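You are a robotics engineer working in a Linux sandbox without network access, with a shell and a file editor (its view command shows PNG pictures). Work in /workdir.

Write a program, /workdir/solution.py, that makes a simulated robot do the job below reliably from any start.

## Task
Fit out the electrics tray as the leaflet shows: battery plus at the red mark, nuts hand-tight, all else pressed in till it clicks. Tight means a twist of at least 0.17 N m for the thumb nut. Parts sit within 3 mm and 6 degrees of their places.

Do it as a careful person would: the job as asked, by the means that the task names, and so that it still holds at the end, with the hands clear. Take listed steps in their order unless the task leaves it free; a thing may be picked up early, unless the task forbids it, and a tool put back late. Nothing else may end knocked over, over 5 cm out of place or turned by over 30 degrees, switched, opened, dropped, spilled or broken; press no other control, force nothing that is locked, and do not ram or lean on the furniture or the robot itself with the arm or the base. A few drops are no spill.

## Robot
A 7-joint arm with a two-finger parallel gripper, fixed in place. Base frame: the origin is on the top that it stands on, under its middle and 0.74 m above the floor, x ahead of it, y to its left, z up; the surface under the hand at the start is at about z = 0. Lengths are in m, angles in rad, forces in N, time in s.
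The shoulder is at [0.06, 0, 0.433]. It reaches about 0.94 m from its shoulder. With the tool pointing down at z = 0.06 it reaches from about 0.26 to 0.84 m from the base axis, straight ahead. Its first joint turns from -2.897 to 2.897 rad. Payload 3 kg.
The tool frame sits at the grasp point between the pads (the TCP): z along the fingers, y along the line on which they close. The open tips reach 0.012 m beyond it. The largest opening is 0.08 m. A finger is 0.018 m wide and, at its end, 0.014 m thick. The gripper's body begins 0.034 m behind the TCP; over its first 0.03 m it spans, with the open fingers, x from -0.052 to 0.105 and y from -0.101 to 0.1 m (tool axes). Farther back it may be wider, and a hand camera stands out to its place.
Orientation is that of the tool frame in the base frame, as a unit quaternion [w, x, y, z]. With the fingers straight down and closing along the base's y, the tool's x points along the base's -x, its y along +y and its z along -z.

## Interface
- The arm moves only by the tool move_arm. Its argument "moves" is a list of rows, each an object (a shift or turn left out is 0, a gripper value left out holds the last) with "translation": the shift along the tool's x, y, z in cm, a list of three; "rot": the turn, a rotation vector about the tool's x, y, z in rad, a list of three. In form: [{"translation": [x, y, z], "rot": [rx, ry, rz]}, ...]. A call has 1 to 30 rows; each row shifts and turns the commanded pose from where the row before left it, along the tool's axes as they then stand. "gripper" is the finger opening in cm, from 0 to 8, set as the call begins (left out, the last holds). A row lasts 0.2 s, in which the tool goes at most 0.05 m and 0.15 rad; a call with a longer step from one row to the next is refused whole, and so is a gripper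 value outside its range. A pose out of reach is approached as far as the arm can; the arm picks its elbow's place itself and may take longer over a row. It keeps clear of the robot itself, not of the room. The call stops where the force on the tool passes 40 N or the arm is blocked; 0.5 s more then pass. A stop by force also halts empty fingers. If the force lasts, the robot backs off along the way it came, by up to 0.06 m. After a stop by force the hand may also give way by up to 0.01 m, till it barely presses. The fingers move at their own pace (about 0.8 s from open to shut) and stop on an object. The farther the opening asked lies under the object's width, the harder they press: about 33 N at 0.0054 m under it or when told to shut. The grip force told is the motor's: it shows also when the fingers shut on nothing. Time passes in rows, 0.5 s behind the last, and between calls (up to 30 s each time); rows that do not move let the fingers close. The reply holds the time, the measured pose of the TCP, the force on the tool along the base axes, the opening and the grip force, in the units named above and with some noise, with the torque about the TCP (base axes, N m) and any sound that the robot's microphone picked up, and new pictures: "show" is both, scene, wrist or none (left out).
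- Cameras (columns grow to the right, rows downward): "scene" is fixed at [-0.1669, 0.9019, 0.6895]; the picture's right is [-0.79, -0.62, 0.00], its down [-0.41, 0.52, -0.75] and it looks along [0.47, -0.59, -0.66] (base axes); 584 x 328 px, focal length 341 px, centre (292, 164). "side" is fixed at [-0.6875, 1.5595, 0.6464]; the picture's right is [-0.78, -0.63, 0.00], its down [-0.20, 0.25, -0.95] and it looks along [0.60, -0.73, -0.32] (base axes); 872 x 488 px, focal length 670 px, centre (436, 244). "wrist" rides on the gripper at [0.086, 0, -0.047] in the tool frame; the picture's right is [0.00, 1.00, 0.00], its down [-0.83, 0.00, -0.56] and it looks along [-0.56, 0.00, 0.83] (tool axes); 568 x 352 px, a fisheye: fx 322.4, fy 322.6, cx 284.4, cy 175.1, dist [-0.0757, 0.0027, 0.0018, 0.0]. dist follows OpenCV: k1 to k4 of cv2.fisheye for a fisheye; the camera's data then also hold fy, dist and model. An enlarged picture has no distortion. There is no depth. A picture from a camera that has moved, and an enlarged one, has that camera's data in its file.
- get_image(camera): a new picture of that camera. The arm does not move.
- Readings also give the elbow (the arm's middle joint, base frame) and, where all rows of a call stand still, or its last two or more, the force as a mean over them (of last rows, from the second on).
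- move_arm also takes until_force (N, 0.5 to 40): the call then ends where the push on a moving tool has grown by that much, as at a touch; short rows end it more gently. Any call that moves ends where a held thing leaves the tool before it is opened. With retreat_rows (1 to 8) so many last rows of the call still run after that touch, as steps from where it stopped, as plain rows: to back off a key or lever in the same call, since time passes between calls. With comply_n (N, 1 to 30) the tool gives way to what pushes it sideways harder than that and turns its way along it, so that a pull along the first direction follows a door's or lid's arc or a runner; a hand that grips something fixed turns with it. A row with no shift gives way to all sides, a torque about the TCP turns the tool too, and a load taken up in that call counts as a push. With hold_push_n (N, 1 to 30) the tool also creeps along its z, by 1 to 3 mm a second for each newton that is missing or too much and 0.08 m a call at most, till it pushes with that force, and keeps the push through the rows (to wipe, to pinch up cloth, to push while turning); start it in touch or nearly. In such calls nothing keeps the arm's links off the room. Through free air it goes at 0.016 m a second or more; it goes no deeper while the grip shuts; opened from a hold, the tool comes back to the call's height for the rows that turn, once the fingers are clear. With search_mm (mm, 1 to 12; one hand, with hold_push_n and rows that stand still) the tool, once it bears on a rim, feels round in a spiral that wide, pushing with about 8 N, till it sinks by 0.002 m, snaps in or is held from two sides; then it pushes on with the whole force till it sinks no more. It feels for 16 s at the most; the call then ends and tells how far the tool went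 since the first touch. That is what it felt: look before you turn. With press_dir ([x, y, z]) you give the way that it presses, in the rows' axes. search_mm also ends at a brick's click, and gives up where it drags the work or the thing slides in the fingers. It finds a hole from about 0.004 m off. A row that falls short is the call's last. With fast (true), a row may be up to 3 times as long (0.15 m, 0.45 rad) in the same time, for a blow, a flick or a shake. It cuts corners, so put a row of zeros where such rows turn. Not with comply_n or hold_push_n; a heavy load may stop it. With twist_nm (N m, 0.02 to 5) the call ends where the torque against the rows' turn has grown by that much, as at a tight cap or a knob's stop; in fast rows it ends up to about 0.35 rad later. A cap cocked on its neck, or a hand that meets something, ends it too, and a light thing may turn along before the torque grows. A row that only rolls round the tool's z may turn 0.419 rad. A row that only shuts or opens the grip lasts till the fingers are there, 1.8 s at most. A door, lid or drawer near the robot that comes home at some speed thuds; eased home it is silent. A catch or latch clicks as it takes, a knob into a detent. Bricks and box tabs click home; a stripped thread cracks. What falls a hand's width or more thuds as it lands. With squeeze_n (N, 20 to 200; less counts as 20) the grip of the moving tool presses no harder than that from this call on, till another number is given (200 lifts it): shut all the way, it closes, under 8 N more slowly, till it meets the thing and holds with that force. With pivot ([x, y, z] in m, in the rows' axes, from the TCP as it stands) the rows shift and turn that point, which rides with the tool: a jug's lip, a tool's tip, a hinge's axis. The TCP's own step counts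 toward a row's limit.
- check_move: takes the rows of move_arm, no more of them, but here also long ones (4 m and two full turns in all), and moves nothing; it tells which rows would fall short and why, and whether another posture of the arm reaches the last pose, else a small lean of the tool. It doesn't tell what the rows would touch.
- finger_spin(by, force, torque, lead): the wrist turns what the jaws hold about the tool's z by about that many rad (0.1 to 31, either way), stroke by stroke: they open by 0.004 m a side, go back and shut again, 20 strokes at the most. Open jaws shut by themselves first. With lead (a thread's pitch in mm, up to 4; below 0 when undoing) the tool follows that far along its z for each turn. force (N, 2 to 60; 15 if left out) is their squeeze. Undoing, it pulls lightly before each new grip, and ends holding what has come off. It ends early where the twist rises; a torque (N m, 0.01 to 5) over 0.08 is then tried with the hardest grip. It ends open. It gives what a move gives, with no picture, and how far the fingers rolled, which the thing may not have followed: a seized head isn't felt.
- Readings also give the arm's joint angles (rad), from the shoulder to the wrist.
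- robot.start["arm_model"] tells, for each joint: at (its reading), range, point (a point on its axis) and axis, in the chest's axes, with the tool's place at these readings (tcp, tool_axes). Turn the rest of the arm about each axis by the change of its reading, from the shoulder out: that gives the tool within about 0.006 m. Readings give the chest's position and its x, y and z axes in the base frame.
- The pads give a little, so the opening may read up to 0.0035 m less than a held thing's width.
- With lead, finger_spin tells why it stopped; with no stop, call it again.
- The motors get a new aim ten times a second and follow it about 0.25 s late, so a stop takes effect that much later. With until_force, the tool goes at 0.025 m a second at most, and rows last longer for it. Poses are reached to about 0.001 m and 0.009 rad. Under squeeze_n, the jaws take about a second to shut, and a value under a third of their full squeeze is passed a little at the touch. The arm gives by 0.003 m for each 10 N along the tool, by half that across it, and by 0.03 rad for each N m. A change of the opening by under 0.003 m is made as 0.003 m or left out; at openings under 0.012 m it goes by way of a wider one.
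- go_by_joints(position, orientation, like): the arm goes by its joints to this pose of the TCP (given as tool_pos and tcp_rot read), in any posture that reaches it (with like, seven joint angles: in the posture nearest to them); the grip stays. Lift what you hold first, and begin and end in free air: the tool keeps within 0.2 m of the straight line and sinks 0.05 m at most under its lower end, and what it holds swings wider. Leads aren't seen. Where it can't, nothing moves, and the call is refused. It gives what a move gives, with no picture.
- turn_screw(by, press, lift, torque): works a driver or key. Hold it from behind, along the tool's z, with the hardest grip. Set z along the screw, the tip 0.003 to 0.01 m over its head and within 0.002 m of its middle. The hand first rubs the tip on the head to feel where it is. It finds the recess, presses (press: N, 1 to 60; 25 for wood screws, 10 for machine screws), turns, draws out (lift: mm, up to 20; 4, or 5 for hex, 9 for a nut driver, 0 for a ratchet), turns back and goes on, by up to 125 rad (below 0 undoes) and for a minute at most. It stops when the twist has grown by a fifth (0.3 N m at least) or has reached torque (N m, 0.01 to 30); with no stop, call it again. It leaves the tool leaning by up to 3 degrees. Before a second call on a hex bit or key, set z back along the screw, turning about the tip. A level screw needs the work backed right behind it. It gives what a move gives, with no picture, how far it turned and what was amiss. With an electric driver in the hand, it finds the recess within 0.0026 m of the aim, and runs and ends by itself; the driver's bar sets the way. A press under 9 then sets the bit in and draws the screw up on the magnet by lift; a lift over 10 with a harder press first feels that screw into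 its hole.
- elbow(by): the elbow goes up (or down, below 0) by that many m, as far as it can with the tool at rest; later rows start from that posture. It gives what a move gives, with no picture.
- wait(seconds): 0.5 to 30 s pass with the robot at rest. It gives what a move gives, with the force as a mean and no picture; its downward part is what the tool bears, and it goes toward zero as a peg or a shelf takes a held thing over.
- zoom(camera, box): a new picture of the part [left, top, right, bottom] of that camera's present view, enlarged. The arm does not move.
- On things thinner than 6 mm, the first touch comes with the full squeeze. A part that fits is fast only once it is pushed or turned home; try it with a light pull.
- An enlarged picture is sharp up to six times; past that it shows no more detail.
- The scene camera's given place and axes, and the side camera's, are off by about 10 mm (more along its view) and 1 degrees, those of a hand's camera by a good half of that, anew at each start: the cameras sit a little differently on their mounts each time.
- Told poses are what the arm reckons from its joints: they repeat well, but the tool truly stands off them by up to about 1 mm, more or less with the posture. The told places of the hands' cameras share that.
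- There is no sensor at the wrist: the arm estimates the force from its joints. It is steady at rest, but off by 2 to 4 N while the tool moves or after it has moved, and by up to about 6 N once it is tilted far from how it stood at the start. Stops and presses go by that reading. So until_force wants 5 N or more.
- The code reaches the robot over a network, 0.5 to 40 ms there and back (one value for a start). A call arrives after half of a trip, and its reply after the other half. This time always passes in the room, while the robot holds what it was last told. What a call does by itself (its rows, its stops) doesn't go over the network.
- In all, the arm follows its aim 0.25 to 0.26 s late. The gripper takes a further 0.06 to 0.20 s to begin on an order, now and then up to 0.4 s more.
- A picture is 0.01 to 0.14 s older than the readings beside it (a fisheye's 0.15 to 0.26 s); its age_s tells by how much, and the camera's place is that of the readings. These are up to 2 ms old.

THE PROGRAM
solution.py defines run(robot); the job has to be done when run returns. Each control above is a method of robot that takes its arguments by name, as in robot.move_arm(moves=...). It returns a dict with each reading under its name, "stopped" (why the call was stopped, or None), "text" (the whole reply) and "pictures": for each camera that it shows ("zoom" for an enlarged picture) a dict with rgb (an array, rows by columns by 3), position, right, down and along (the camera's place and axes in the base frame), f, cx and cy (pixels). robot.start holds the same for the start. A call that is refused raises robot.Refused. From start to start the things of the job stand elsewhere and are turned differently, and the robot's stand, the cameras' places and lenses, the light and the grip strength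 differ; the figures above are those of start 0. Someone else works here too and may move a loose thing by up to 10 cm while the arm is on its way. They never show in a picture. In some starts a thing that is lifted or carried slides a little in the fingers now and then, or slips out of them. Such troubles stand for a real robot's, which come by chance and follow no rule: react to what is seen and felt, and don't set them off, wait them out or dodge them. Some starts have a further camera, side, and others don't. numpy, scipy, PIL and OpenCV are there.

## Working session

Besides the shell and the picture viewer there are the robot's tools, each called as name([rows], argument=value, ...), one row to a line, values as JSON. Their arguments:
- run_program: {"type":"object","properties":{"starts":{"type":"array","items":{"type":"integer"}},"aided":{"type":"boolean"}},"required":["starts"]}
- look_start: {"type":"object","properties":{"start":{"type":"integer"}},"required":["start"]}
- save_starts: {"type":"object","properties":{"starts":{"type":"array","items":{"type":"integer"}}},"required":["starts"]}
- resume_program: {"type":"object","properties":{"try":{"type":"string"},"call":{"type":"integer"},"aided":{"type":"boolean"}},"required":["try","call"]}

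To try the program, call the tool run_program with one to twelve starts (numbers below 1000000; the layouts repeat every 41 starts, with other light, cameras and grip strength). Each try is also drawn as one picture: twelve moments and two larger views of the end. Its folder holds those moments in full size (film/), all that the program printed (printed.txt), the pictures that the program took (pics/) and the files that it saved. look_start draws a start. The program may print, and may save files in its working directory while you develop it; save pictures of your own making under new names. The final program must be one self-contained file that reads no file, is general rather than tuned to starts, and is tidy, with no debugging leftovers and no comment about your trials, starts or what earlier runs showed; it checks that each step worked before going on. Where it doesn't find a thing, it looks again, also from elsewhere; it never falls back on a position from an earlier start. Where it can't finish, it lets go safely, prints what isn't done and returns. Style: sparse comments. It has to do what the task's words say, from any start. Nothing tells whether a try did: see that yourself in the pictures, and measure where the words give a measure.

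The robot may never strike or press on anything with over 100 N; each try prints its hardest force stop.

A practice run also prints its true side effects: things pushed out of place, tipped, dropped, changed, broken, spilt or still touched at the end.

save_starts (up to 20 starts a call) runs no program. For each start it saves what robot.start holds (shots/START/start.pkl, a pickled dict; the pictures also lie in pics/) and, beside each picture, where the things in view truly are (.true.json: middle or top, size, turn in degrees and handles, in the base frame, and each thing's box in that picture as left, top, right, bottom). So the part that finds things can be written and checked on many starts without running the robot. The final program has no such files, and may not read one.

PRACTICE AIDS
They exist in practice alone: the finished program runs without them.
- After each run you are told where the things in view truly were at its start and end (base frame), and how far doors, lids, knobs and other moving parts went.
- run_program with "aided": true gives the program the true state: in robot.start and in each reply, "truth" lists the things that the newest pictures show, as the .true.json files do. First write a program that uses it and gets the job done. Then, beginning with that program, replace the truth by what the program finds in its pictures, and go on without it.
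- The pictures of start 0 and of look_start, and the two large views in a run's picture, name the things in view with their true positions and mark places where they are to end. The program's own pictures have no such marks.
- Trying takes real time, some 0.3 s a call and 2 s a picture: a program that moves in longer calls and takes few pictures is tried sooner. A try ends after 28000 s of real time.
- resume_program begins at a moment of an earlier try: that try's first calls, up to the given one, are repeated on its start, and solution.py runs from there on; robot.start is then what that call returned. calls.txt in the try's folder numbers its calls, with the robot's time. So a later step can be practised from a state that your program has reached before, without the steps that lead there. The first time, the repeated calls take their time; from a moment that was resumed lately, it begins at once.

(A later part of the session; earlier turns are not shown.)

```bash
cd /workdir; cat src/30*
```

```text
# ---------------------------------------------------------------- seeing

class Shape:
    """Sample points on the edges and faces of boxes and turned solids.

    Toned samples have the thing's own colour, the others its accent. A face counts as an edge of area / girth.
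    Marks, such as lettering, tell poses apart but are too fine to fit a pose to."""
    CREASE, SMOOTH, FLAT, MARK, FACE = range(5)

    def __init__(self, step, girth=0):
        self.step, self.girth = step, girth
        self.solids = Boxes()
        self.p, self.t, self.n1, self.n2, self.out = (np.zeros((0, 3)) for _ in range(5))
        self.kind, self.toned, self.weight, self.fillet = (np.zeros(0) for _ in range(4))

    def add(self, p, **columns):
        self.p = np.r_[self.p, p]
        for name, value in columns.items():
            old = getattr(self, name)
            setattr(self, name, np.r_[old, np.broadcast_to(value, (len(p),) + old.shape[1:])])

    def edge(self, a, b, n1, n2, out, kind, toned, weight=1.0, fillet=0.0):
        length = norm(b - a)
        n = max(1, int(round(length / self.step)))
        self.add(a + np.outer((np.arange(n) + 0.5) / n, b - a), t=unit(b - a), n1=n1, n2=n2, out=out,
                 kind=kind, toned=toned, weight=weight * length / n, fillet=fillet)

    def face(self, points, normals, area, toned):
        if self.girth:
            self.add(points, t=UP, n1=normals, n2=normals, out=normals, kind=self.FACE, toned=toned,
                     weight=area / self.girth / len(points), fillet=0)

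    def spaced(self, length):
        n = max(1, int(length / self.step / 1.3))
        return ((np.arange(n) + 0.5) / n - 0.5) * length

    def box(self, w, d, z, x=0, y=0, toned=True, weight=1.0, fillet=0.0, faces=True):
        box = Boxes.block(w, d, z, x, y)
        c, h = box.T[0, :3, 3], box.h[0] - fillet
        for k, s1, s2 in itertools.product(range(3), (-1, 1), (-1, 1)):
            n1, n2 = s1 * EYE[(k + 1) % 3], s2 * EYE[(k + 2) % 3]
            if h[k] > 0.8:
                middle, half = c + (n1 + n2) * h, EYE[k] * h
                self.edge(middle - half, middle + half, n1, n2, unit(n1 + n2), self.CREASE, toned, weight, fillet)
        for k, side in itertools.product(range(3), (-1, 1)):
            a, b = 2 * box.h[0, [(k + 1) % 3, (k + 2) % 3]]
            if faces and min(a, b) > 3:
                points = np.roll(grid([side * box.h[0, k]], self.spaced(a), self.spaced(b)), k, 1)
                self.face(c + points, side * EYE[k], a * b * weight, toned)
        self.solids += Boxes(box.T, box.h - 1.1 * fillet)
        return self

    def patch(self, w, h, centre, across=EYE[0], normal=UP, toned=True):
        u, v, c = np.array(across, float), np.cross(normal, across), np.array(centre, float)
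        for out, far, side in ((u, w, v * h), (-u, w, v * h), (v, h, u * w), (-v, h, u * w)):
            self.edge(c + (out * far - side) / 2, c + (out * far + side) / 2, normal, normal, out, self.FLAT, toned)
        return self

    def strokes(self, a, b, along, normal, count, weight):
        self.add(np.linspace(a, b, count), t=along, n1=normal, n2=normal, out=np.cross(along, normal),
                 kind=self.MARK, toned=False, weight=2 * weight / count, fillet=0)
        return self

    def circle(self, r, z, x, y, n1, n2, kind, toned, weight=1.0):
        a = around(max(12, int(2 * PI * r / self.step)))
        radial = np.c_[np.cos(a), np.sin(a), 0 * a]
        n1, n2 = (radial * n[0] + UP * n[1] for n in (n1, n2))
        self.add(radial * r + (x, y, z), t=np.cross(UP, radial), n1=n1, n2=n2,
                 out=radial if kind == self.FLAT else unit(n1 + n2), kind=kind, toned=toned,
                 weight=weight * 2 * PI * r / len(a), fillet=0)

    def ring(self, d, z, x=0, y=0, facing=1, toned=False, weight=1.0):
        self.circle(d / 2, z, x, y, (0, facing), (0, facing), self.FLAT, toned, weight)
        return self

    def turned(self, profile, x=0, y=0, toned=True):
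        """A solid of revolution; the profile lists (diameter, z) from the foot up."""
        rz = np.array(profile, float) / (2, 1)
        normals = [(0, -1)] + [unit(np.array([v[1], -v[0]])) for v in np.diff(rz, axis=0)] + [(0, 1)]
        for i, (r, z) in enumerate(rz):
            self.circle(r, z, x, y, normals[i], normals[i + 1], self.CREASE, toned)
        for (r, z0), (r1, z1) in zip(rz, rz[1:]):
            if r == r1:
                self.solids += Boxes.drum(1.84 * r, (z0, z1), x, y)
                for a in around(32):
                    n, n1, n2 = rot(2, a + np.array([0, -PI / 32, PI / 32]))[:, :, 0]
                    self.edge(n * r + (x, y, z0), n * r + (x, y, z1), n1, n2, n, self.SMOOTH, toned)
                radial = rot(2, around(10))[:, :, 0]
                for z in self.spaced(z1 - z0) + (z0 + z1) / 2:
                    self.face(radial * r + (x, y, z), radial, 2 * PI * r * (z1 - z0) / len(self.spaced(z1 - z0)), toned)
        for (r, z), facing in ((rz[0], -UP), (rz[-1], UP)):
            self.face(rot(2, around(6))[:, :, 0] * 0.7 * r + (x, y, z), facing, PI * r * r, toned)
        return self

    def seen_from(self, eye):
        """Which samples show from the eye (or from each of several), and which lie on the outline."""
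        sight = eye[..., None, :] - self.p
        a, b = (sight * self.n1).sum(-1) > 0, (sight * self.n2).sum(-1) > 0
        shown = np.where(self.kind == self.SMOOTH, a != b, a | b)
        index = np.nonzero(shown)
        eyes = np.broadcast_to(eye[..., None, :], sight.shape)[index]
        shown[index] = ~self.solids.hide(self.p[index[-1]], eyes)
        return shown, (a != b) | (self.kind == self.FLAT)


def sample(image, uv):
    uv = uv.astype(np.float32)
    flat = uv.reshape(len(uv), -1, 2)
    return cv2.remap(image, flat, None, cv2.INTER_LINEAR, borderMode=cv2.BORDER_REPLICATE).reshape(
        uv.shape[:-1] + image.shape[2:])


class View:
    """Enlarged wrist pictures from one place, joined into one pinhole picture."""

    def __init__(self, pictures, told, opening):
        first = pictures[0]
        self.told, self.opening = told, opening
        axes = Rotation.from_matrix(np.transpose([first['right'], first['down'], first['along']])).as_matrix()
        self.mount = pose(np.array(first['position']) * 1000, axes)
        self.f = min(p['f'] for p in pictures)
        frames = np.array([(np.array([[0, 0], p['rgb'].shape[1::-1]]) - (p['cx'], p['cy'])) / p['f']
                           for p in pictures]) * self.f
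        corner = frames[:, 0].min(0)
        size = tuple(int(v) for v in np.round(frames[:, 1].max(0) - corner))
        self.c = -corner - 0.5
        total, weight = np.zeros(size[::-1] + (3,), np.float32), np.zeros(size[::-1], np.float32)
        for p, frame in zip(pictures, frames):
            k = self.f / p['f']
            M = np.c_[np.eye(2) * k, frame[0] - corner + 0.5 * k - 0.5]
            ramps = [np.minimum(np.arange(n) + 1, n - np.arange(n)) for n in p['rgb'].shape[:2]]
            w = cv2.warpAffine(np.outer(*ramps).astype(np.float32), M, size)
            total += cv2.warpAffine(p['rgb'], M, size, borderMode=cv2.BORDER_REPLICATE) * w[..., None]
            weight += w
        self.valid = (weight > 0).astype(np.uint8)
        self.rgb = (total / np.maximum(weight, 1e-6)[..., None] + 0.5).astype(np.uint8)
        self.T, self.middle = self.mount, None
        self.blockers = Boxes()
        self.gains = np.ones(3, np.float32)

    @property
    def eye(self):
        return self.T[:3, 3]

    def pixel(self, points):
        """Pixels of points that are given in the camera's frame."""
        return points[..., :2] / np.maximum(points[..., 2:], 1) * self.f + self.c

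    def project(self, points):
        return self.pixel(carry(inv(self.T), points))

    def holds(self, uv):
        size = np.array(self.valid.shape[::-1])
        i = np.clip(uv, 0, size - 1).astype(int)
        return ((uv > 2) & (uv < size - 3)).all(-1) & (self.valid[i[..., 1], i[..., 0]] > 0)

    def on_level(self, uv, z):
        rays = np.c_[(np.reshape(uv, (-1, 2)) - self.c) / self.f, np.ones(np.size(uv) // 2)] @ self.T[:3, :3].T
        return self.eye + rays * ((z - self.eye[2]) / rays[:, 2])[:, None]

    def plan(self, xs, ys, z):
        """The picture laid flat on the level z, and where it is valid."""
        X, Y = np.meshgrid(xs, ys)
        uv = self.project(np.stack([X, Y, np.broadcast_to(z, X.shape)], -1))
        return sample(self.rgb, uv), self.holds(uv)


HUES = {'red': [(1, 0.55, -0.24)],
        'orange': [(1.6, -0.15, -0.55), (-1, -0.55, 0.3)],
        'yellow': [(-1.5, -1, -0.3), (1, 0, 0.15), (-3, 0, 0.55)],
        'brass': [(-0.6, -1.3, -0.5), (-2, 0, 0.75), (2, 0, 0)],
        'green': [(-0.8, -0.5, -0.25), (-1, 0, -0.08)],
        'blue': [(-0.6, 0.7, -0.22)]}


def tone(rgb, colour):
    """Above zero where a white-balanced picture has the colour."""
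    if colour == 'bright':
        return np.log(rgb.max(-1) + 14)
    level = np.log(rgb + (16 if colour in HUES else 4))
    u, v = level[..., 0] - level[..., 1], level[..., 2] - level[..., 1]
    if colour in HUES:
        return np.clip(np.min([a * u + b * v + c for a, b, c in HUES[colour]], 0), -0.35, 0.6)
    grey = np.maximum(1.6 * (0.14 - np.hypot(u, v)), -0.45)
    return grey if colour == 'grey' else np.maximum(grey, 0.6 * np.minimum(3.5 - level[..., 0], 0.5))


def belief(tones):
    return np.clip(0.5 + tones * 5, 0, 1)


class Patch:
    """The piece of a view round one thing, at a fixed number of mm to a pixel."""
    BINS, FINE = 8, 2048

    def __init__(self, view, centre, radius, colour, grain=0.3, blockers=Boxes(), accent='grey'):
        self.view = view
        self.blockers = view.blockers + blockers
        middle = carry(inv(view.T), [centre])[0]
        scale = middle[2] / view.f / grain
        scale = scale if scale < 0.9 else 1.0
        half = radius * view.f * norm(middle) / middle[2] ** 2
        size = view.rgb.shape[1::-1]
        lo = np.clip(view.pixel(middle) - half, 0, np.subtract(size, 40)).astype(int)
        hi = np.maximum(np.clip(view.pixel(middle) + half, 0, size).astype(int), lo + 40)
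        rgb = view.rgb[lo[1]:hi[1], lo[0]:hi[0]] * view.gains
        rgb = cv2.GaussianBlur(cv2.resize(rgb, None, fx=scale, fy=scale, interpolation=cv2.INTER_AREA), (0, 0), 0.7)
        self.f, self.c = view.f * scale, (view.c + 0.5 - lo) * scale - 0.5
        self.grain = middle[2] / self.f
        tones = tone(rgb, colour)
        self.image = np.dstack([(v * self.FINE).astype(np.int16) for v in (np.log(rgb + 14), tones)])
        self.beliefs = np.dstack([(belief(v) * 255).astype(np.uint8) for v in (tone(rgb, accent), tones)])
        self.maps = {}

    def pixel(self, points):
        return points[..., :2] / np.maximum(points[..., 2:], 1) * self.f + self.c

    def outline(self, shape, M, index, rim):
        """Camera-frame points, outward picture normals and weights of samples; M takes the shape to the camera."""
        R = np.swapaxes(M[..., :3, :3], -1, -2)
        p, t, out = shape.p[index] @ R + M[..., None, :3, 3], shape.t[index] @ R, shape.out[index] @ R
        across = np.cross(t, unit(p))
        n = unit(across) * np.where((across * out).sum(-1) < 0, -1, 1)[..., None]
        lit = 0.35 + 0.65 * np.maximum(out @ self.view.T[2, :3], 0)
        weight = np.where(shape.kind[index] == shape.FACE, abs((out * unit(p)).sum(-1)) * lit,
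                          norm(across) * np.where(rim & (shape.toned[index] > 0), 1, 0.5))
        p = p + np.where(rim[..., None], n, out) * shape.fillet[index][:, None]
        return p, unit(n[..., :2]), weight * shape.weight[index]

    def showing(self, shape, M, faces):
        shown, rim = shape.seen_from(inv(M)[:3, 3])
        index = np.nonzero(shown & ((shape.kind == shape.FACE) == faces))[0]
        p, n, weight = self.outline(shape, M, index, rim[index])
        uv = self.pixel(p)
        keep = ((uv > 1) & (uv < np.array(self.image.shape[1::-1]) - 2)).all(-1) & self.view.holds(self.view.pixel(p))
        if len(self.blockers.h) and len(p):
            keep &= ~self.blockers.hide(carry(self.view.T, p), self.view.eye, 0.4)
        return index[keep], p[keep], n[keep], weight[keep], rim[index][keep]

    def marks(self, shape, M, reach):
        """For each edge sample that shows, the nearest good edge along its normal."""
        index, p, n, weight, rim = self.showing(shape, M, False)
        if len(index) < 2:
            return None
        span = max(1, int(round(reach / self.grain)))
        s = np.arange(-span - 2, span + 3)
        line = self.pixel(p)[:, None] + n[:, None] * s[:, None]
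        along = n[:, None, ::-1] * (1, -1)
        profile = np.mean([sample(self.image, line + along * k) for k in (-1.5, 0, 1.5)], 0) / self.FINE
        slope = (profile[:, 2:] - profile[:, :-2]) / 2
        plain, toned = norm(slope[..., :3]), -slope[..., 3]
        signed = (rim & (shape.toned[index] > 0))[:, None]
        strength = np.where(signed, np.maximum(0.4 * plain + toned, 0), plain)
        left, mid, right = strength[:, :-2], strength[:, 1:-1], strength[:, 2:]
        quality = mid ** 2 / (mid ** 2 + 0.03 ** 2) * ((mid >= left) & (mid >= right))
        best = (quality * np.sqrt(mid / mid.max(1, keepdims=True).clip(1e-6))
                * np.exp(-0.7 * (s[2:-2] / span) ** 2)).argmax(1)
        a, b, c, quality = (v[np.arange(len(p)), best] for v in (left, mid, right, quality))
        offset = s[2:-2][best] + np.clip(0.5 * (c - a) / np.maximum(2 * b - a - c, 1e-6), -0.5, 0.5)
        return dict(p=carry(inv(M), p), n=n, at=(self.pixel(p) * n).sum(1) + offset, mm=p[:, 2] / self.f,
                    offset=offset, quality=quality, weight=weight, firm=shape.kind[index] != shape.MARK)

    def edges(self, r):
        """Maps of edges by direction, spread over r pixels: plain ones, and ones where the tone falls."""
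        gx, gy = (cv2.Sobel(self.image, cv2.CV_32F, *d, scale=0.125 / self.FINE) for d in ((1, 0), (0, 1)))
        disc = cv2.getStructuringElement(cv2.MORPH_ELLIPSE, (2 * r + 1, 2 * r + 1))

        def layer(e, energy, faint):
            m = (e / (energy + 1e-6)) ** 4 * e / (e + faint ** 2)
            m = cv2.GaussianBlur(cv2.dilate(cv2.GaussianBlur(m, (0, 0), 0.8), disc), (0, 0), 0.6 * r)
            return (m * 250 + 0.5).astype(np.uint8)

        ways = rot(2, around(2 * self.BINS))[:, :2, 0].astype(np.float32)
        xx, xy, yy = ((a[..., :3] * b[..., :3]).sum(2) for a, b in ((gx, gx), (gx, gy), (gy, gy)))
        plain = [layer(c * c * xx + 2 * c * s * xy + s * s * yy, xx + yy, 0.04) for c, s in ways[:self.BINS]]
        gx, gy = gx[..., 3].copy(), gy[..., 3].copy()
        return plain, [layer(np.maximum(-c * gx - s * gy, 0) ** 2, gx ** 2 + gy ** 2, 0.06) for c, s in ways]

    def evidence(self, slack):
        """Maps, in hundredths, for plain edges, for the outline and for colours; slack is the leeway in mm."""
        if slack not in self.maps:
            r = max(1, int(round(slack / self.grain * 0.6)))
            plain, toned = self.edges(r)
            dull, busy = (np.mean(maps, 0, np.float32) for maps in (plain, toned))
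            layers = itertools.chain(
                (0.4 * (m - 0.5 * dull) - 15 for m in plain * 2),
                (0.2 * (m - 0.5 * dull) + 0.32 * (t - 0.5 * busy) - 20 for m, t in zip(plain * 2, toned)),
                (m * (80 / 255) - 35 for m in cv2.GaussianBlur(self.beliefs, (0, 0), 0.6 * r).transpose(2, 0, 1)))
            uv = np.indices(dull.shape, np.float32)[::-1].transpose(1, 2, 0)
            valid = self.view.holds((uv - self.c) * self.view.f / self.f + self.view.c)
            valid[[0, -1]] = valid[:, [0, -1]] = False
            self.maps = {slack: np.array([np.rint(m * valid).astype(np.int8) for m in layers])}
        return self.maps[slack]

    def sweep(self, shape, poses, shifts, slack):
        """The evidence for every pose at every shift."""
        if len(poses) > 120:
            return np.concatenate([self.sweep(shape, half, shifts, slack) for half in np.array_split(poses, 2)])
        maps = self.evidence(slack)
        _, rows, columns = maps.shape
        M = inv(self.view.T) @ poses
        shown, rim = shape.seen_from(inv(M)[:, :3, 3])
        p, n, weight = self.outline(shape, M, slice(None), rim)
        toned = shape.toned > 0
        layer = np.round(np.arctan2(n[..., 1], n[..., 0]) * self.BINS / PI).astype(int) % (2 * self.BINS)
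        layer = np.where(shape.kind == shape.FACE, 4 * self.BINS + toned, layer + 2 * self.BINS * (rim & toned))
        owner = np.nonzero(shown)[0]
        x, y, z = np.ascontiguousarray(p[shown].T, np.float32)
        layer, weight = (layer[shown] * rows * columns).astype(np.int32), weight[shown] / 100
        scores = np.zeros((len(poses), len(shifts)), np.float32)
        for j, (dx, dy, dz) in enumerate((shifts @ self.view.T[:3, :3]).astype(np.float32)):
            k = np.float32(self.f) / np.maximum(z + dz, 1)
            u = np.clip((x + dx) * k + np.float32(self.c[0] + 0.5), 0, columns - 1).astype(np.int32)
            v = np.clip((y + dy) * k + np.float32(self.c[1] + 0.5), 0, rows - 1).astype(np.int32)
            scores[:, j] = np.bincount(owner, maps.take(layer + v * columns + u) * weight, len(poses))
        return scores


def align(shape, patches, place, spread, reaches, x=None):
    """Adjusts the numbers x, each expected within its spread, till the shape's edges meet the pictures'.

    place(x) gives the shape's pose in each patch's camera frame."""
    spread = np.array(spread, float)
    x = np.zeros(len(spread)) if x is None else np.array(x, float)
    for reach in reaches:
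        found = [(i, patch, patch.marks(shape, M, reach)) for i, (patch, M) in enumerate(zip(patches, place(x)))]
        found = [item for item in found if item[2]]
        if not found:
            break

        def misses(x):
            M = place(x)
            return np.concatenate([((patch.pixel(carry(M[i], m['p'])) * m['n']).sum(1) - m['at']) * m['mm']
                                   for i, patch, m in found])

        trust = np.concatenate([m['quality'] * m['weight'] * m['firm'] for _, _, m in found]) / 8
        r = misses(x)
        J = np.transpose([(misses(x + d) - r) * 1e3 for d in np.diag(spread * 1e-3)])
        step = np.zeros(len(x))
        for sigma in np.maximum(reach * np.array([1, 0.5, 0.35, 0.25]), 0.12):
            w = trust / sigma ** 2 / (1 + ((r + J @ step) / sigma) ** 2) ** 1.5
            step = np.linalg.solve(J.T * w @ J + np.eye(len(x)), -(J.T * w @ r) - x / spread)
        x = x + step * spread
    return x


def fit(shape, patches, T, spread, reaches, centre=np.zeros(3)):
    cameras = inv(np.array([patch.view.T for patch in patches]))
    return moved(T, align(shape, patches, lambda x: cameras @ moved(T, x, centre), spread, reaches), centre)


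def support(shape, patches, T):
    """How much of the shape the pictures confirm at this pose, and how much of it should show."""
    good = due = 0.0
    for patch in patches:
        M = inv(patch.view.T) @ T
        m = patch.marks(shape, M, 0.9)
        if m:
            good += (m['weight'] * m['quality'] / (1 + (m['offset'] * m['mm'] / 0.6) ** 4)).sum()
            due += m['weight'].sum()
        index, p, _, weight, _ = patch.showing(shape, M, True)
        if len(index):
            beliefs = sample(patch.beliefs, patch.pixel(p)[:, None])[:, 0] / 255
            good += weight @ np.where(shape.toned[index], beliefs[:, 1], beliefs[:, 0])
            due += weight.sum()
    return good, due


def snugness(shape, patch, T, tolerance):
    """How much of the shape's edges lies within the tolerance of the picture's, and how much should show."""
    m = patch.marks(shape, inv(patch.view.T) @ T, 2 * tolerance)
    if not m:
        return 0.0, 0.0
    return (m['weight'] * m['quality'] / (1 + (m['offset'] * m['mm'] / tolerance) ** 2)).sum(), m['weight'].sum()


def grid(*axes):
    return np.array(list(itertools.product(*axes)), float)


def steps(reach, step):
    return np.arange(-round(reach / step), round(reach / step) + 1) * step
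```

```bash
cd /workdir; cat src/40* src/45* src/47*
```

```text
# ---------------------------------------------------------------- the bench

BOARD_TOP, PLATE_TOP = 9.0, 25.0
FUSE_SOCKETS = [(-108 + 20 * i, -48, 12.1, 26.1, 35) for i in range(6)]
SOCKETS = FUSE_SOCKETS + [(-100, 4, 37.2, 31.2, 40.6), (-35, 4, 37.2, 31.2, 40.6),
                          (95, -40, 29.1, 29.1, 37), (95, 58, 37.1, 21.1, 37)]
ROUND_SOCKET = (30, 4, 36, 40.5)
STUDS = [(-115, 67), (25, 67)]
STUD_TOP = 131.0
LABELS = [(x, -77, 16.5, 12.6) for x, *_ in FUSE_SOCKETS] + [(-120, 42, 22.4, 22.4)]
HOLDERS = ([(180 + 31 * i, -10, 13.8, 28, 18.2) for i in range(6)]
           + [(190, 50, 39.8, 33.8, 22.7), (255, 50, 39.8, 33.8, 22.7), (205, 115, 39.8, 23.8, 17), (300, 115, 32, 32, 17)])
ROUND_HOLDER = (320, 50, 38, 22.7)
RESTS = [(x, 40, 5.7, 30, 15.5) for x in (-310, -220)]
POCKETS = ([(*holder[:4], BOARD_TOP) for holder in HOLDERS[6:]] + [(*socket[:4], PLATE_TOP) for socket in SOCKETS[6:]]
           + [(*ROUND_HOLDER[:3], 0, BOARD_TOP), (*ROUND_SOCKET[:3], 0, PLATE_TOP)])
RAIL = (0, 156, 719.5, 7.7, 19.4)


def walls(x, y, w, d, top, foot, thick=3.0):
    boxes = Boxes()
    for s in (-0.5, 0.5):
        boxes += Boxes.block(thick, d, (foot, top), x + s * (w - thick), y)
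        boxes += Boxes.block(w, thick, (foot, top), x, y + s * (d - thick))
    return boxes


def round_wall(x, y, d, top, foot):
    R = rot(2, around(12))
    return Boxes(pose(R[:, :, 0] * (d / 2 - 1.5) + (x, y, (top + foot) / 2), R), [(1.5, d / 7.5, (top - foot) / 2)] * 12)


GROUND = (Boxes.span((-570, 600), (-355, 445), (-40, 0))
          + Boxes.span((-360, 360), (-110, 160), (-5, BOARD_TOP))
          + Boxes.block(290, 200, (0, 18)) + Boxes.block(280, 190, (0, PLATE_TOP)))
NESTS = sum([walls(*s, PLATE_TOP) for s in SOCKETS] + [walls(*h, BOARD_TOP) for h in HOLDERS]
            + [Boxes.block(6, 30, (PLATE_TOP, 33), -58 + s, -48) for s in (-61, 61)]
            + [Boxes.block(w, d, (0, top), x, y) for x, y, w, d, top in RESTS + [RAIL]],
            walls(-45, 58, 122, 47, 49, PLATE_TOP)
            + round_wall(*ROUND_SOCKET, PLATE_TOP) + round_wall(*ROUND_HOLDER, BOARD_TOP))
FITTINGS = sum([Boxes.block(6, 6, (PLATE_TOP, STUD_TOP), *s) for s in STUDS], NESTS)
ROOM = Boxes.span((-900, 900), (440, 600), (0, 1500)) + Boxes.span((600, 1100), (-360, 440), (0, 130))
LEAN = rot(0, -0.524)
LEAFLET = Boxes.span((-213, 213), (0, 60), (-4, 310)).at(pose(R=LEAN))
LEAFLET_ANYWHERE = Boxes.span((-350, 350), (-55, 60), (-4, 320)).at(pose((0, 229, 0), LEAN))
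STAND = (Boxes.span((-260, 148), (-135, 220), (66, 102)) + Boxes.drum(220, (98, 250), 40, 0)
         + Boxes.drum(170, (250, 520), 60, 0) + Boxes.block(90, 90, (66, 1200), -170, 170))


def tray_shape(step):
    shape = Shape(step)
    for x, y, w, d, top in SOCKETS:
        shape.box(w, d, (PLATE_TOP, top), x, y)
    x, y, d, top = ROUND_SOCKET
    shape.turned([(d, PLATE_TOP), (d, top)], x, y)
    for x, y, w, d in LABELS:
        shape.patch(w, d, (x, y, PLATE_TOP))
    return shape


def bench_shape():
    shape = tray_shape(6).box(719.5, 269.3, (0, BOARD_TOP), 0, 25.2, toned=False)
    for x, y, w, d, top in HOLDERS[:-1] + RESTS + [RAIL, (0, 0, 289.7, 199.7, 17.9)]:
        shape.box(w, d, (BOARD_TOP, top), x, y, toned=False)
    return shape


TRAY, ROUGH_TRAY, BENCH = tray_shape(4), tray_shape(9), bench_shape()
TRAY_MIDDLE = np.array([-10, -10, 30.0])
TRAY_CORNERS = np.array(list(itertools.product((-140, 130), (-95, 80), [30.0])))


def white_balance(views):
    bare = np.r_[grid(range(20, 66, 4), range(-85, -35, 4), [PLATE_TOP]), grid(range(60, 130, 4), range(-10, 20, 4), [PLATE_TOP])]
    grey = np.median([np.median(sample(view.rgb, view.project(bare)[:, None])[:, 0], 0) for view in views], 0)
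    return (grey[1] / grey).astype(np.float32)


def tray_candidates(view, count=2):
    """Likely poses of the tray in a view from high above, best first."""
    grain = 4.0
    centre = view.on_level(np.array(view.rgb.shape[1::-1]) / 2, 20)[0]
    xs, ys = centre[0] + steps(700, grain), centre[1] + steps(700, grain)
    rgb, valid = view.plan(xs, ys, 30)
    image = tone(rgb.astype(np.float32), 'bright')
    image[~valid] = np.median(image[valid])
    image = cv2.GaussianBlur(image, (0, 0), 1.0)
    model = np.ones((440, 440), np.float32)
    model[120:320, 75:365] = 0
    x, y, d, _ = ROUND_SOCKET
    cv2.circle(model, (220 + x, 220 + y), 17, 1.6, 3)
    for level, thickness, marks in ((1.6, 3, SOCKETS), (1.3, -1, LABELS)):
        for x, y, w, d, *_ in marks:
            a, b = (np.round(220 + np.array([x, y]) + s * np.array([w - 2, d - 2]) / 2).astype(int) for s in (-1, 1))
            cv2.rectangle(model, tuple(a.tolist()), tuple(b.tolist()), level, thickness)
    model = cv2.GaussianBlur(model, (0, 0), grain)
    X, Y = np.meshgrid(*[steps(184, grain)] * 2)
    found = []
    for yaw in around(120):
        uv = np.stack([X, Y], -1) @ rot(2, yaw)[:2, :2]
        mask = (abs(uv) < (157, 110)).all(-1)
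        template = sample(model, uv + 220)
        template = ((template - template[mask].mean()) * mask).astype(np.float32)
        mask = mask.astype(np.float32)
        total, squares = (cv2.matchTemplate(v, mask, cv2.TM_CCORR) for v in (image, image ** 2))
        spread = np.sqrt(np.maximum(squares - total ** 2 / mask.sum(), 0.03 * mask.sum()))
        score = cv2.matchTemplate(image, template, cv2.TM_CCORR) / spread / np.linalg.norm(template)
        i, j = np.unravel_index(score.argmax(), score.shape)
        found.append((score[i, j], pose((xs[j + len(X) // 2], ys[i + len(X) // 2], 0), rot(2, yaw))))
    best = []
    for score, T in sorted(found, key=lambda item: -item[0]):
        if all(abs(T - other)[:3, :3].max() > 0.3 for _, other in best):
            best.append((score, T))
    return [T for _, T in best[:count]]


def tray_in(view, T, reach=21, blockers=Boxes()):
    """The tray's pose near T in one view, and the share of its edges that the picture confirms."""
    centre = carry(T, [TRAY_MIDDLE])[0]
    patch = Patch(view, centre, 170, 'bright', 0.5, blockers)
    sight = unit(centre - view.eye)
    for slack, far, turn in ((3, reach, 0.06), (1.5, 3, 0.015)):
        poses = np.array([moved(T, np.r_[sight * depth, 0, 0, yaw], TRAY_MIDDLE)
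                          for yaw in steps(turn, slack / 150) for depth in steps(far * 0.8, 2 * slack)])
        shifts = grid(steps(far, slack), steps(far, slack), [0])
        scores = patch.sweep(ROUGH_TRAY, poses, shifts, slack)
        i, j = np.unravel_index(scores.argmax(), scores.shape)
        T = shifted(poses[i], shifts[j])
    T = fit(TRAY, [patch], T, [8, 8, 8, 0.02, 0.02, 0.02], (2.5, 1.5, 1, 0.6), TRAY_MIDDLE)
    good, due = support(TRAY, [patch], T)
    return T, good / max(due, 300)




def leaflet_in(views):
    """The room that the leaflet takes up, by its foot and its sides."""
    shape, foot, side, normal = Shape(8), 210 * EYE[0], 130 * LEAN[:, 2], -LEAN[:, 1]
    for a, b, out in ((-foot, foot, -LEAN[:, 2]), (foot, foot + side, EYE[0]), (-foot, side - foot, -EYE[0])):
        shape.edge(a, b, normal, normal, out, shape.FLAT, True)
    patches = [Patch(view, view.middle, 600, 'bright', 1.0) for view in views]
    poses, shifts = pose((0, 215, 0), rot(2, steps(0.16, 0.02))), grid(steps(160, 4), steps(52, 4), [0])
    scores = sum(patch.sweep(shape, poses, shifts, 4) for patch in patches)
    i, j = np.unravel_index(scores.argmax(), scores.shape)
    T = fit(shape, patches, shifted(poses[i], shifts[j]), [4, 4, 1, 1e-5, 1e-5, 0.02], (5, 3, 2))
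    good, due = support(shape, patches, T)
    return LEAFLET.at(T) if good > max(0.55 * due, 150) else LEAFLET_ANYWHERE
# ---------------------------------------------------------------- the parts

def fuse_shape(shape):
    shape.box(4.55, 19.05, (6.8, 18.5))
    for y in (-4.7, 4.7):
        shape.box(1, 5.3, (-0.25, 6.8), 0, y, toned=False, weight=1.5)
    return shape


def relay_shape(shape):
    shape.box(30, 24, (11, 38), fillet=0.6)
    for x, y in grid((-8, 8), (-7, 7)):
        shape.box(6.3, 0.8, (0, 11), x, y, toned=False, weight=0.7)
    return shape.strokes((-9, 0, 38), (9, 0, 38), EYE[1], UP, 8, 45)


def flasher_shape(shape):
    shape.turned([(28.2, 11), (28.2, 40), (24.2, 42)])
    for x, y in grid((-5.3, 5.3), (-7, 7)):
        shape.box(6, 0.8, (0, 11), x, y, toned=False)
    return shape


def regulator_shape(shape):
    shape.box(22, 22, (0, 14), fillet=0.6).box(41.5, 41.5, (14, 26.6), toned=False, faces=False)
    for x in steps(20, 6.65):
        first, inner = len(shape.p), abs(x) < 19
        shape.box(2.1, 41.5, (26.6, 37.8), x, toned=False, weight=0.35 if inner else 0.8, faces=False)
        shape.kind[first:] = shape.MARK if inner else shape.CREASE
    return shape


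def ignition_shape(shape):
    return shape.box(51.8, 22.2, (14, 54), fillet=1.5).box(30, 14, (0, 14), toned=False, fillet=0.6)


def battery_shape(shape):
    shape.box(113, 38, (0, 85), fillet=1.5)
    for x in (-40, 40):
        shape.ring(16, 85.5, x, -9, weight=2).turned([(8, 85.5), (8, 93)], x, -9)
    shape.face(rot(2, around(6))[:, :, 0] * 6.2 + (-40, -9, 85.5), UP, 2000, False)
    return shape


def bar_shape(shape):
    shape.box(158, 14, (0, 4)).box(48, 14, (4, 12))
    for x, (z, facing) in itertools.product((-70, 70), ((0, -1), (4, 1))):
        shape.ring(7.5, z, x, 0, facing, weight=2)
    return shape


def nut_shape(shape):
    return shape.turned([(21, 0), (21, 3), (24.5, 3), (24.5, 15)]).ring(7, 15).ring(7, 0, facing=-1)


def cap_shape(shape):
    shape.circle(7.8, 10, 0, 0, (1, 0), (1, 0), shape.MARK, False)
    return shape.turned([(15.6, 0), (15.6, 13.7), (13.6, 15)]).ring(9, 0, facing=-1, weight=2)


def cover_shape(shape):
    return shape.box(132, 34, (0, 22.6))


def sphere_points(n):
    z, a = 1 - (2 * np.arange(n) + 1) / n, np.arange(n) * PI * (3 - np.sqrt(5))
    return rot(2, a) @ rot(1, np.arccos(z))


class Kind:
    """A sort of part. Its fold tells how many turns about its z axis look alike; 0 is round."""

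    def __init__(self, name, colour, build, boxes, fold=2, sides=(0, PI / 2), accent='grey'):
        self.name, self.colour, self.accent, self.boxes, self.fold = name, colour, accent, boxes, fold
        self.corners = boxes.corners()
        self.centre = boxes.T[0, :3, 3]
        self.core = boxes.h[0]
        self.round = len(boxes.h) >= 4
        if self.round:
            self.core = self.core[[0, 0, 2]]
            rings = boxes.T[::4, 2, 3, None] + np.outer(boxes.h[::4, 2], (-1, 1))
            self.corners = np.concatenate([rot(2, around(24))[:, :, 0] * r + UP * z
                                           for r, zs in zip(boxes.h[::4, 0], rings) for z in zs])
        self.top = self.centre[2] + self.core[2]
        self.flip = pose(2 * self.centre, rot(0, PI))
        self.radius = norm(self.corners - self.centre).max()
        self.slack = np.clip(self.radius / 8, 2, 4)
        girth = 0.8 * np.sort(boxes.h[0])[1]
        self.shape = build(Shape(np.clip(self.radius / 9, 2, 4), girth))
        self.rough = build(Shape(np.clip(self.radius / 3.2, 4, 12), girth))
        self.rests = np.array([EYE, rot(0, PI)] + [rot(0, PI / 2) @ rot(2, side) for side in sides])
        turns = around(4 * int(1.2 * self.radius / self.slack + 1))
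        self.rolls = turns[:len(turns) // fold if fold else 1]
        self.resting = np.concatenate([rot(2, self.rolls if i < 2 else turns) @ R for i, R in enumerate(self.rests)])
        self.heights = -self.lowest(self.placed(self.resting, np.zeros(3)))

    def leaning(self):
        rolls = around(24)[:24 // self.fold if self.fold else 1]
        return (sphere_points(150)[:, None] @ rot(2, rolls)).reshape(-1, 3, 3)

    def placed(self, R, middle):
        return pose(middle - R @ self.centre, R)

    def middle(self, T):
        return carry(T, [self.centre])[..., 0, :]

    def span(self, line):
        """The part's ends along a line in its frame; the bar is spanned lengthwise at its block."""
        reach = self.corners[:8 if self is BAR and abs(line[0]) > 0.9 else None] @ line
        return np.array([reach.min(), reach.max()])

    def lowest(self, T):
        return carry(T, self.corners)[..., 2].min(-1)


FUSE_BOXES = Boxes.block(5, 19, (7, 19)) + Boxes.block(1, 15, (0, 7))
FUSES = {amps: Kind('%d A fuse' % amps, colour, fuse_shape, FUSE_BOXES)
         for amps, colour in ((5, 'orange'), (10, 'red'), (15, 'blue'), (20, 'yellow'), (30, 'green'))}
RELAY = Kind('relay', 'black', relay_shape, Boxes.block(30, 24, (11, 38)) + Boxes.block(23, 1, (0, 11), 0, -7)
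             + Boxes.block(23, 1, (0, 11), 0, 7))
FLASHER = Kind('flasher', 'orange', flasher_shape, Boxes.drum(28, (11, 42)) + Boxes.drum(19, (0, 11)),
               sides=around(8)[:4])
REGULATOR = Kind('regulator', 'grey', regulator_shape, Boxes.block(42, 42, (14, 38)) + Boxes.block(22, 22, (0, 14)))
IGNITION = Kind('ignition unit', 'blue', ignition_shape, Boxes.block(52, 22, (14, 54)) + Boxes.block(30, 14, (0, 14)))
BATTERY = Kind('battery', 'grey', battery_shape, Boxes.block(113, 38, (0, 85)) + Boxes.block(8, 8, (85, 94), -40, -9)
               + Boxes.block(8, 8, (85, 94), 40, -9), 1, around(4), 'red')
BAR = Kind('bar', 'brass', bar_shape, Boxes.block(48, 14, (0, 12)) + Boxes.block(158, 14, (0, 4)), sides=[0])
NUT = Kind('thumb nut', 'brass', nut_shape, Boxes.drum(24.5, (3, 15)) + Boxes.drum(21, (0, 3)), 0, [0])
RED_CAP, BLACK_CAP = (Kind(name + ' cap', colour, cap_shape, Boxes.drum(16, (0, 15)), 0, [0])
                      for name, colour in (('red', 'red'), ('black', 'black')))
COVER = Kind('fuse cover', 'grey', cover_shape, Boxes.block(132, 34, (0, 23)), sides=[0])


# ---------------------------------------------------------------- finding parts in pictures

TABLE = (-530, 530, -260, 232)
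PRINTED = sum([Boxes.block(w + 3, d + 3, (24, 26), x, y) for x, y, w, d in LABELS], Boxes())


class Find:
    """A pose of a part, and how well the pictures bear it out."""

    def __init__(self, kind, T, patches, resting):
        if kind is NUT and T[2, 2] < 0:
            T = T @ kind.flip
        self.kind, self.T, self.resting = kind, T, resting
        good, due = support(kind.shape, patches, T)
        self.share = good / max(due, 0.25 * kind.radius * len(patches), 3 * kind.radius)
        self.hidden = due < 4 * kind.radius
        sunk = -min(clearance(kind.boxes, T, NESTS)[0, 0], clearance(kind.boxes, T, GROUND).min())
        afloat = clearance(kind.boxes, T, GROUND + patches[0].blockers).min()
        self.score = ((good - 0.45 * due + 0.03 * due * resting * (1 + 0.7 * T[2, 2])) / kind.radius
                      - max(sunk - 1.5, 0) - np.clip(0.3 * (afloat - 1.5), 0, 1.2))


def ground_level(points, things=Boxes()):
    """The height of the floor, or of a broad and level thing on it, under each point."""
    broad = (things.T[:, 2, 2] > 0.99) & (things.h.min(1) > 11) & (things.h[:, 0] > 50) & (things.T[:, 2, 3] < 80)
    floors = GROUND + Boxes(things.T[broad], things.h[broad])
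    inside = (abs(floors.local(points)) <= floors.h)[..., :2].all(-1)
    return (inside * (floors.T[:, 2, 3] + floors.h[:, 2])).max(-1)


def level_with(kind, T):
    """T turned onto the nearest face that the part can rest on, and the angle that this takes."""
    ups = kind.rests[:, 2]
    if kind.round:
        ups = np.array([UP, -UP, unit(T[2, :3] * (1, 1, 0))])
    else:
        ups = np.r_[ups, -ups]
    up = T[:3, :3] @ ups[(ups @ T[2, :3]).argmax()]
    angle = angle_between(up, UP)
    return moved(T, np.r_[0, 0, 0, unit(np.cross(up, UP)) * angle], kind.centre), angle


def refine(kind, patches, T, resting, reach=None, rise=0.5):
    reach = reach or 1.2 * kind.slack
    turn = reach / kind.radius
    spread = [reach, reach, rise, 1e-5, 1e-5, turn] if resting else [reach] * 3 + [2 * turn] * 3
    for reaches in ((reach, 0.7 * reach), (max(0.45 * reach, 1), 0.9, 0.7)):
        T = fit(kind.shape, patches, T, spread, reaches, kind.centre)
    return Find(kind, T, patches, resting)


def settle(kind, patches, T, reach=None):
    """The best pose near T: free, or at rest on a face."""
    free = refine(kind, patches, T, False, reach)
    flat, angle = level_with(kind, free.T)
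    if angle > 0.2:
        return free
    low, level = kind.lowest(flat), ground_level(kind.middle(flat), patches[0].blockers)
    flat = shifted(flat, UP * (level - low) * (abs(level - low) < 2.5))
    return max(free, refine(kind, patches, flat, True, 1.5), key=lambda find: find.score)


def patches_round(kind, views, centre, radius, blockers):
    probes = centre + grid((-1, 1), (-1, 1), [0]) * min(radius, 15)
    blockers = blockers.near(centre, radius + 90)
    views = [view for view in views if view.holds(view.project(probes)).sum() > 2]
    return [Patch(view, centre, radius + 6, kind.colour, 0.3 + kind.radius / 250, blockers, kind.accent) for view in views]


def colour_votes(kind, views, points, ignored):
    """How much of the part's colour the views show round each point."""
    total, count = np.zeros(points.shape[:-1]), np.zeros(points.shape[:-1])
    for view in views:
        k = min(1, norm(view.middle - view.eye) / view.f)
        uv = view.project(points)
        if not view.holds(uv).any():
            continue
        small = cv2.resize(view.rgb, None, fx=k, fy=k, interpolation=cv2.INTER_AREA) * view.gains
        valid = cv2.resize(view.valid, small.shape[1::-1], interpolation=cv2.INTER_NEAREST)
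        for corners in carry(inv(view.T), (ignored + view.blockers).corners()).reshape(-1, 8, 3):
            if corners[:, 2].min() > 5:
                cv2.fillConvexPoly(valid, cv2.convexHull((view.pixel(corners) * k).astype(np.int32)), 0)
        maps = np.dstack([belief(tone(small, kind.colour.replace('black', 'grey'))) * valid, valid]).astype(np.float32)
        maps = cv2.GaussianBlur(maps, (0, 0), 0.45 * np.sort(kind.boxes.h[0])[1])
        votes = np.array([sample(maps, layer) for layer in (uv + 0.5) * k - 0.5]) * view.holds(uv)[..., None]
        total += votes[..., 0]
        count += votes[..., 1]
    return total / (count + 0.25)


def best_few(kind, patches, rotations, middles, count):
    """The best-supported combinations of a rotation and a place for the part's middle."""
    centre = middles.mean(0)
    poses = kind.placed(rotations[0], centre + rotations[1][:, None] * UP)
    scores = sum(patch.sweep(kind.rough, poses, middles - centre, kind.slack) for patch in patches)
    where, tops = scores.argmax(1), scores.max(1)
    poses = shifted(poses, middles[where] - centre)
    probes = carry(poses, [kind.centre - UP * kind.radius, kind.centre + UP * kind.radius])
    across = poses[:, :3, 0] * (kind.fold > 0)
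    chosen = []
    while len(chosen) < count and tops.max() > 0:
        i = tops.argmax()
        chosen.append(poses[i])
        aligned = across @ across[i] if kind.fold == 1 else abs(across @ across[i])
        tops[(norm(probes - probes[i]).max(1) < 0.55 * kind.radius) & (aligned >= 0.85 * aligned[i])] = 0
    return chosen


def best_of(kind, finds, known):
    finds = [find for find in finds if find and clearance(kind.boxes, find.T, known).min() > -3]
    return max(finds, key=lambda find: find.score, default=None)


def search_among(kind, views, places, middles, known, sure=0.75):
    """The best pose of a part that rests on one of the places or leans with its middle at one of the middles."""
    centre = places.mean(0) + UP * kind.heights.mean()
    patches = patches_round(kind, views, centre, norm(places - places.mean(0)).max() + kind.radius, FITTINGS + known)
    if not patches:
        return None
    finds = [refine(kind, patches, T, True) for lift in ((0, 6.5) if kind is BAR else (0,))
             for T in best_few(kind, patches, (kind.resting, kind.heights), places + UP * lift, 4)]
    best = best_of(kind, finds, known)
    best = best and best_of(kind, [best, settle(kind, patches, best.T)], known)
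    if not best or best.share < sure:
        rotations = kind.leaning()
        leaning = best_few(kind, patches, (rotations, np.zeros(len(rotations))), middles, 5)
        best = best_of(kind, [best] + [settle(kind, patches, T) for T in leaning], known)
    return best


def floor_of(region, step, things=Boxes()):
    X, Y = np.meshgrid(np.arange(*region[:2], step), np.arange(*region[2:], step))
    return np.dstack([X, Y, ground_level(np.dstack([X, Y, 0 * X]), things)])


def search_near(kind, views, centre, reach, known, sure=0.75):
    offsets = steps(reach, kind.slack)
    places = centre + grid(offsets, offsets, [0])
    places[:, 2] = ground_level(places, known)
    return search_among(kind, views, places, centre + grid(*[steps(1, 1) * 1.5 * kind.slack] * 3), known, sure)


def search_by_colour(kind, views, region, known):
    floor = floor_of(region, kind.slack, known)
    levels = np.arange(kind.heights.min(), kind.heights.max() + 8, 1.5 * kind.slack)
    ignored = known + (Boxes(GROUND.T[2], GROUND.h[2] + (0, 0, 14)) if kind.colour not in HUES else PRINTED)
    votes = colour_votes(kind, views, floor + UP * levels[:, None, None, None], ignored)
    peaks = votes.max(0)
    count, labels = cv2.connectedComponents((peaks > 0.3).astype(np.uint8))
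    best = None
    for mask in sorted((labels == i for i in range(1, count)), key=lambda mask: -np.sort(peaks[mask])[-12:].sum())[:6]:
        mask = mask & (peaks > 0.6 * peaks[mask].max())
        places = floor[cv2.dilate(mask.astype(np.uint8), np.ones((3, 3), np.uint8)) > 0]
        k, n = np.unravel_index(np.argsort(-votes[:, mask].ravel())[:60], (len(levels), mask.sum()))
        best = best_of(kind, [best, search_among(kind, views, places, floor[mask][n] + UP * levels[k, None], known)], known)
        if best and best.share > 0.8:
            break
    return best


def search_by_outline(kind, views, region, known):
    """Tries resting poses all over the region, whatever the colours."""
    floor = floor_of(region, 1.3 * kind.slack, known)
    tops = []
    for strip in np.array_split(floor, floor.shape[0] // 28 + 1):
        for tile in np.array_split(strip, floor.shape[1] // 28 + 1, 1):
            places = tile.reshape(-1, 3)
            places = places[known.distance(places + UP * kind.heights.min()).min(1) > kind.core.min()]
            centre = tile.mean((0, 1))
            patches = patches_round(kind, views, centre, np.ptp(tile[..., :2], axis=(0, 1)).max() * 0.7 + kind.radius, Boxes())
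            if len(places) and patches:
                poses = kind.placed(kind.resting, centre + kind.heights[:, None] * UP)
                scores = sum(patch.sweep(kind.rough, poses, places - centre, kind.slack) for patch in patches)
                i, j = np.unravel_index(scores.argmax(), scores.shape)
                tops.append((scores[i, j] / np.sqrt(len(patches)), kind.middle(poses[i]) + places[j] - centre))
    tops.sort(key=lambda top: -top[0])
    return best_of(kind, [search_near(kind, views, middle, 2 * kind.slack, known) for _, middle in tops[:4]], known)


def search(kind, views, region, known):
    """The best pose of a part of this kind in the region, or None."""
    best = search_by_colour(kind, views, region, known)
    if not best or best.share < 0.62:
        best = best_of(kind, [best, search_by_outline(kind, views, region, known)], known)
    return best
```

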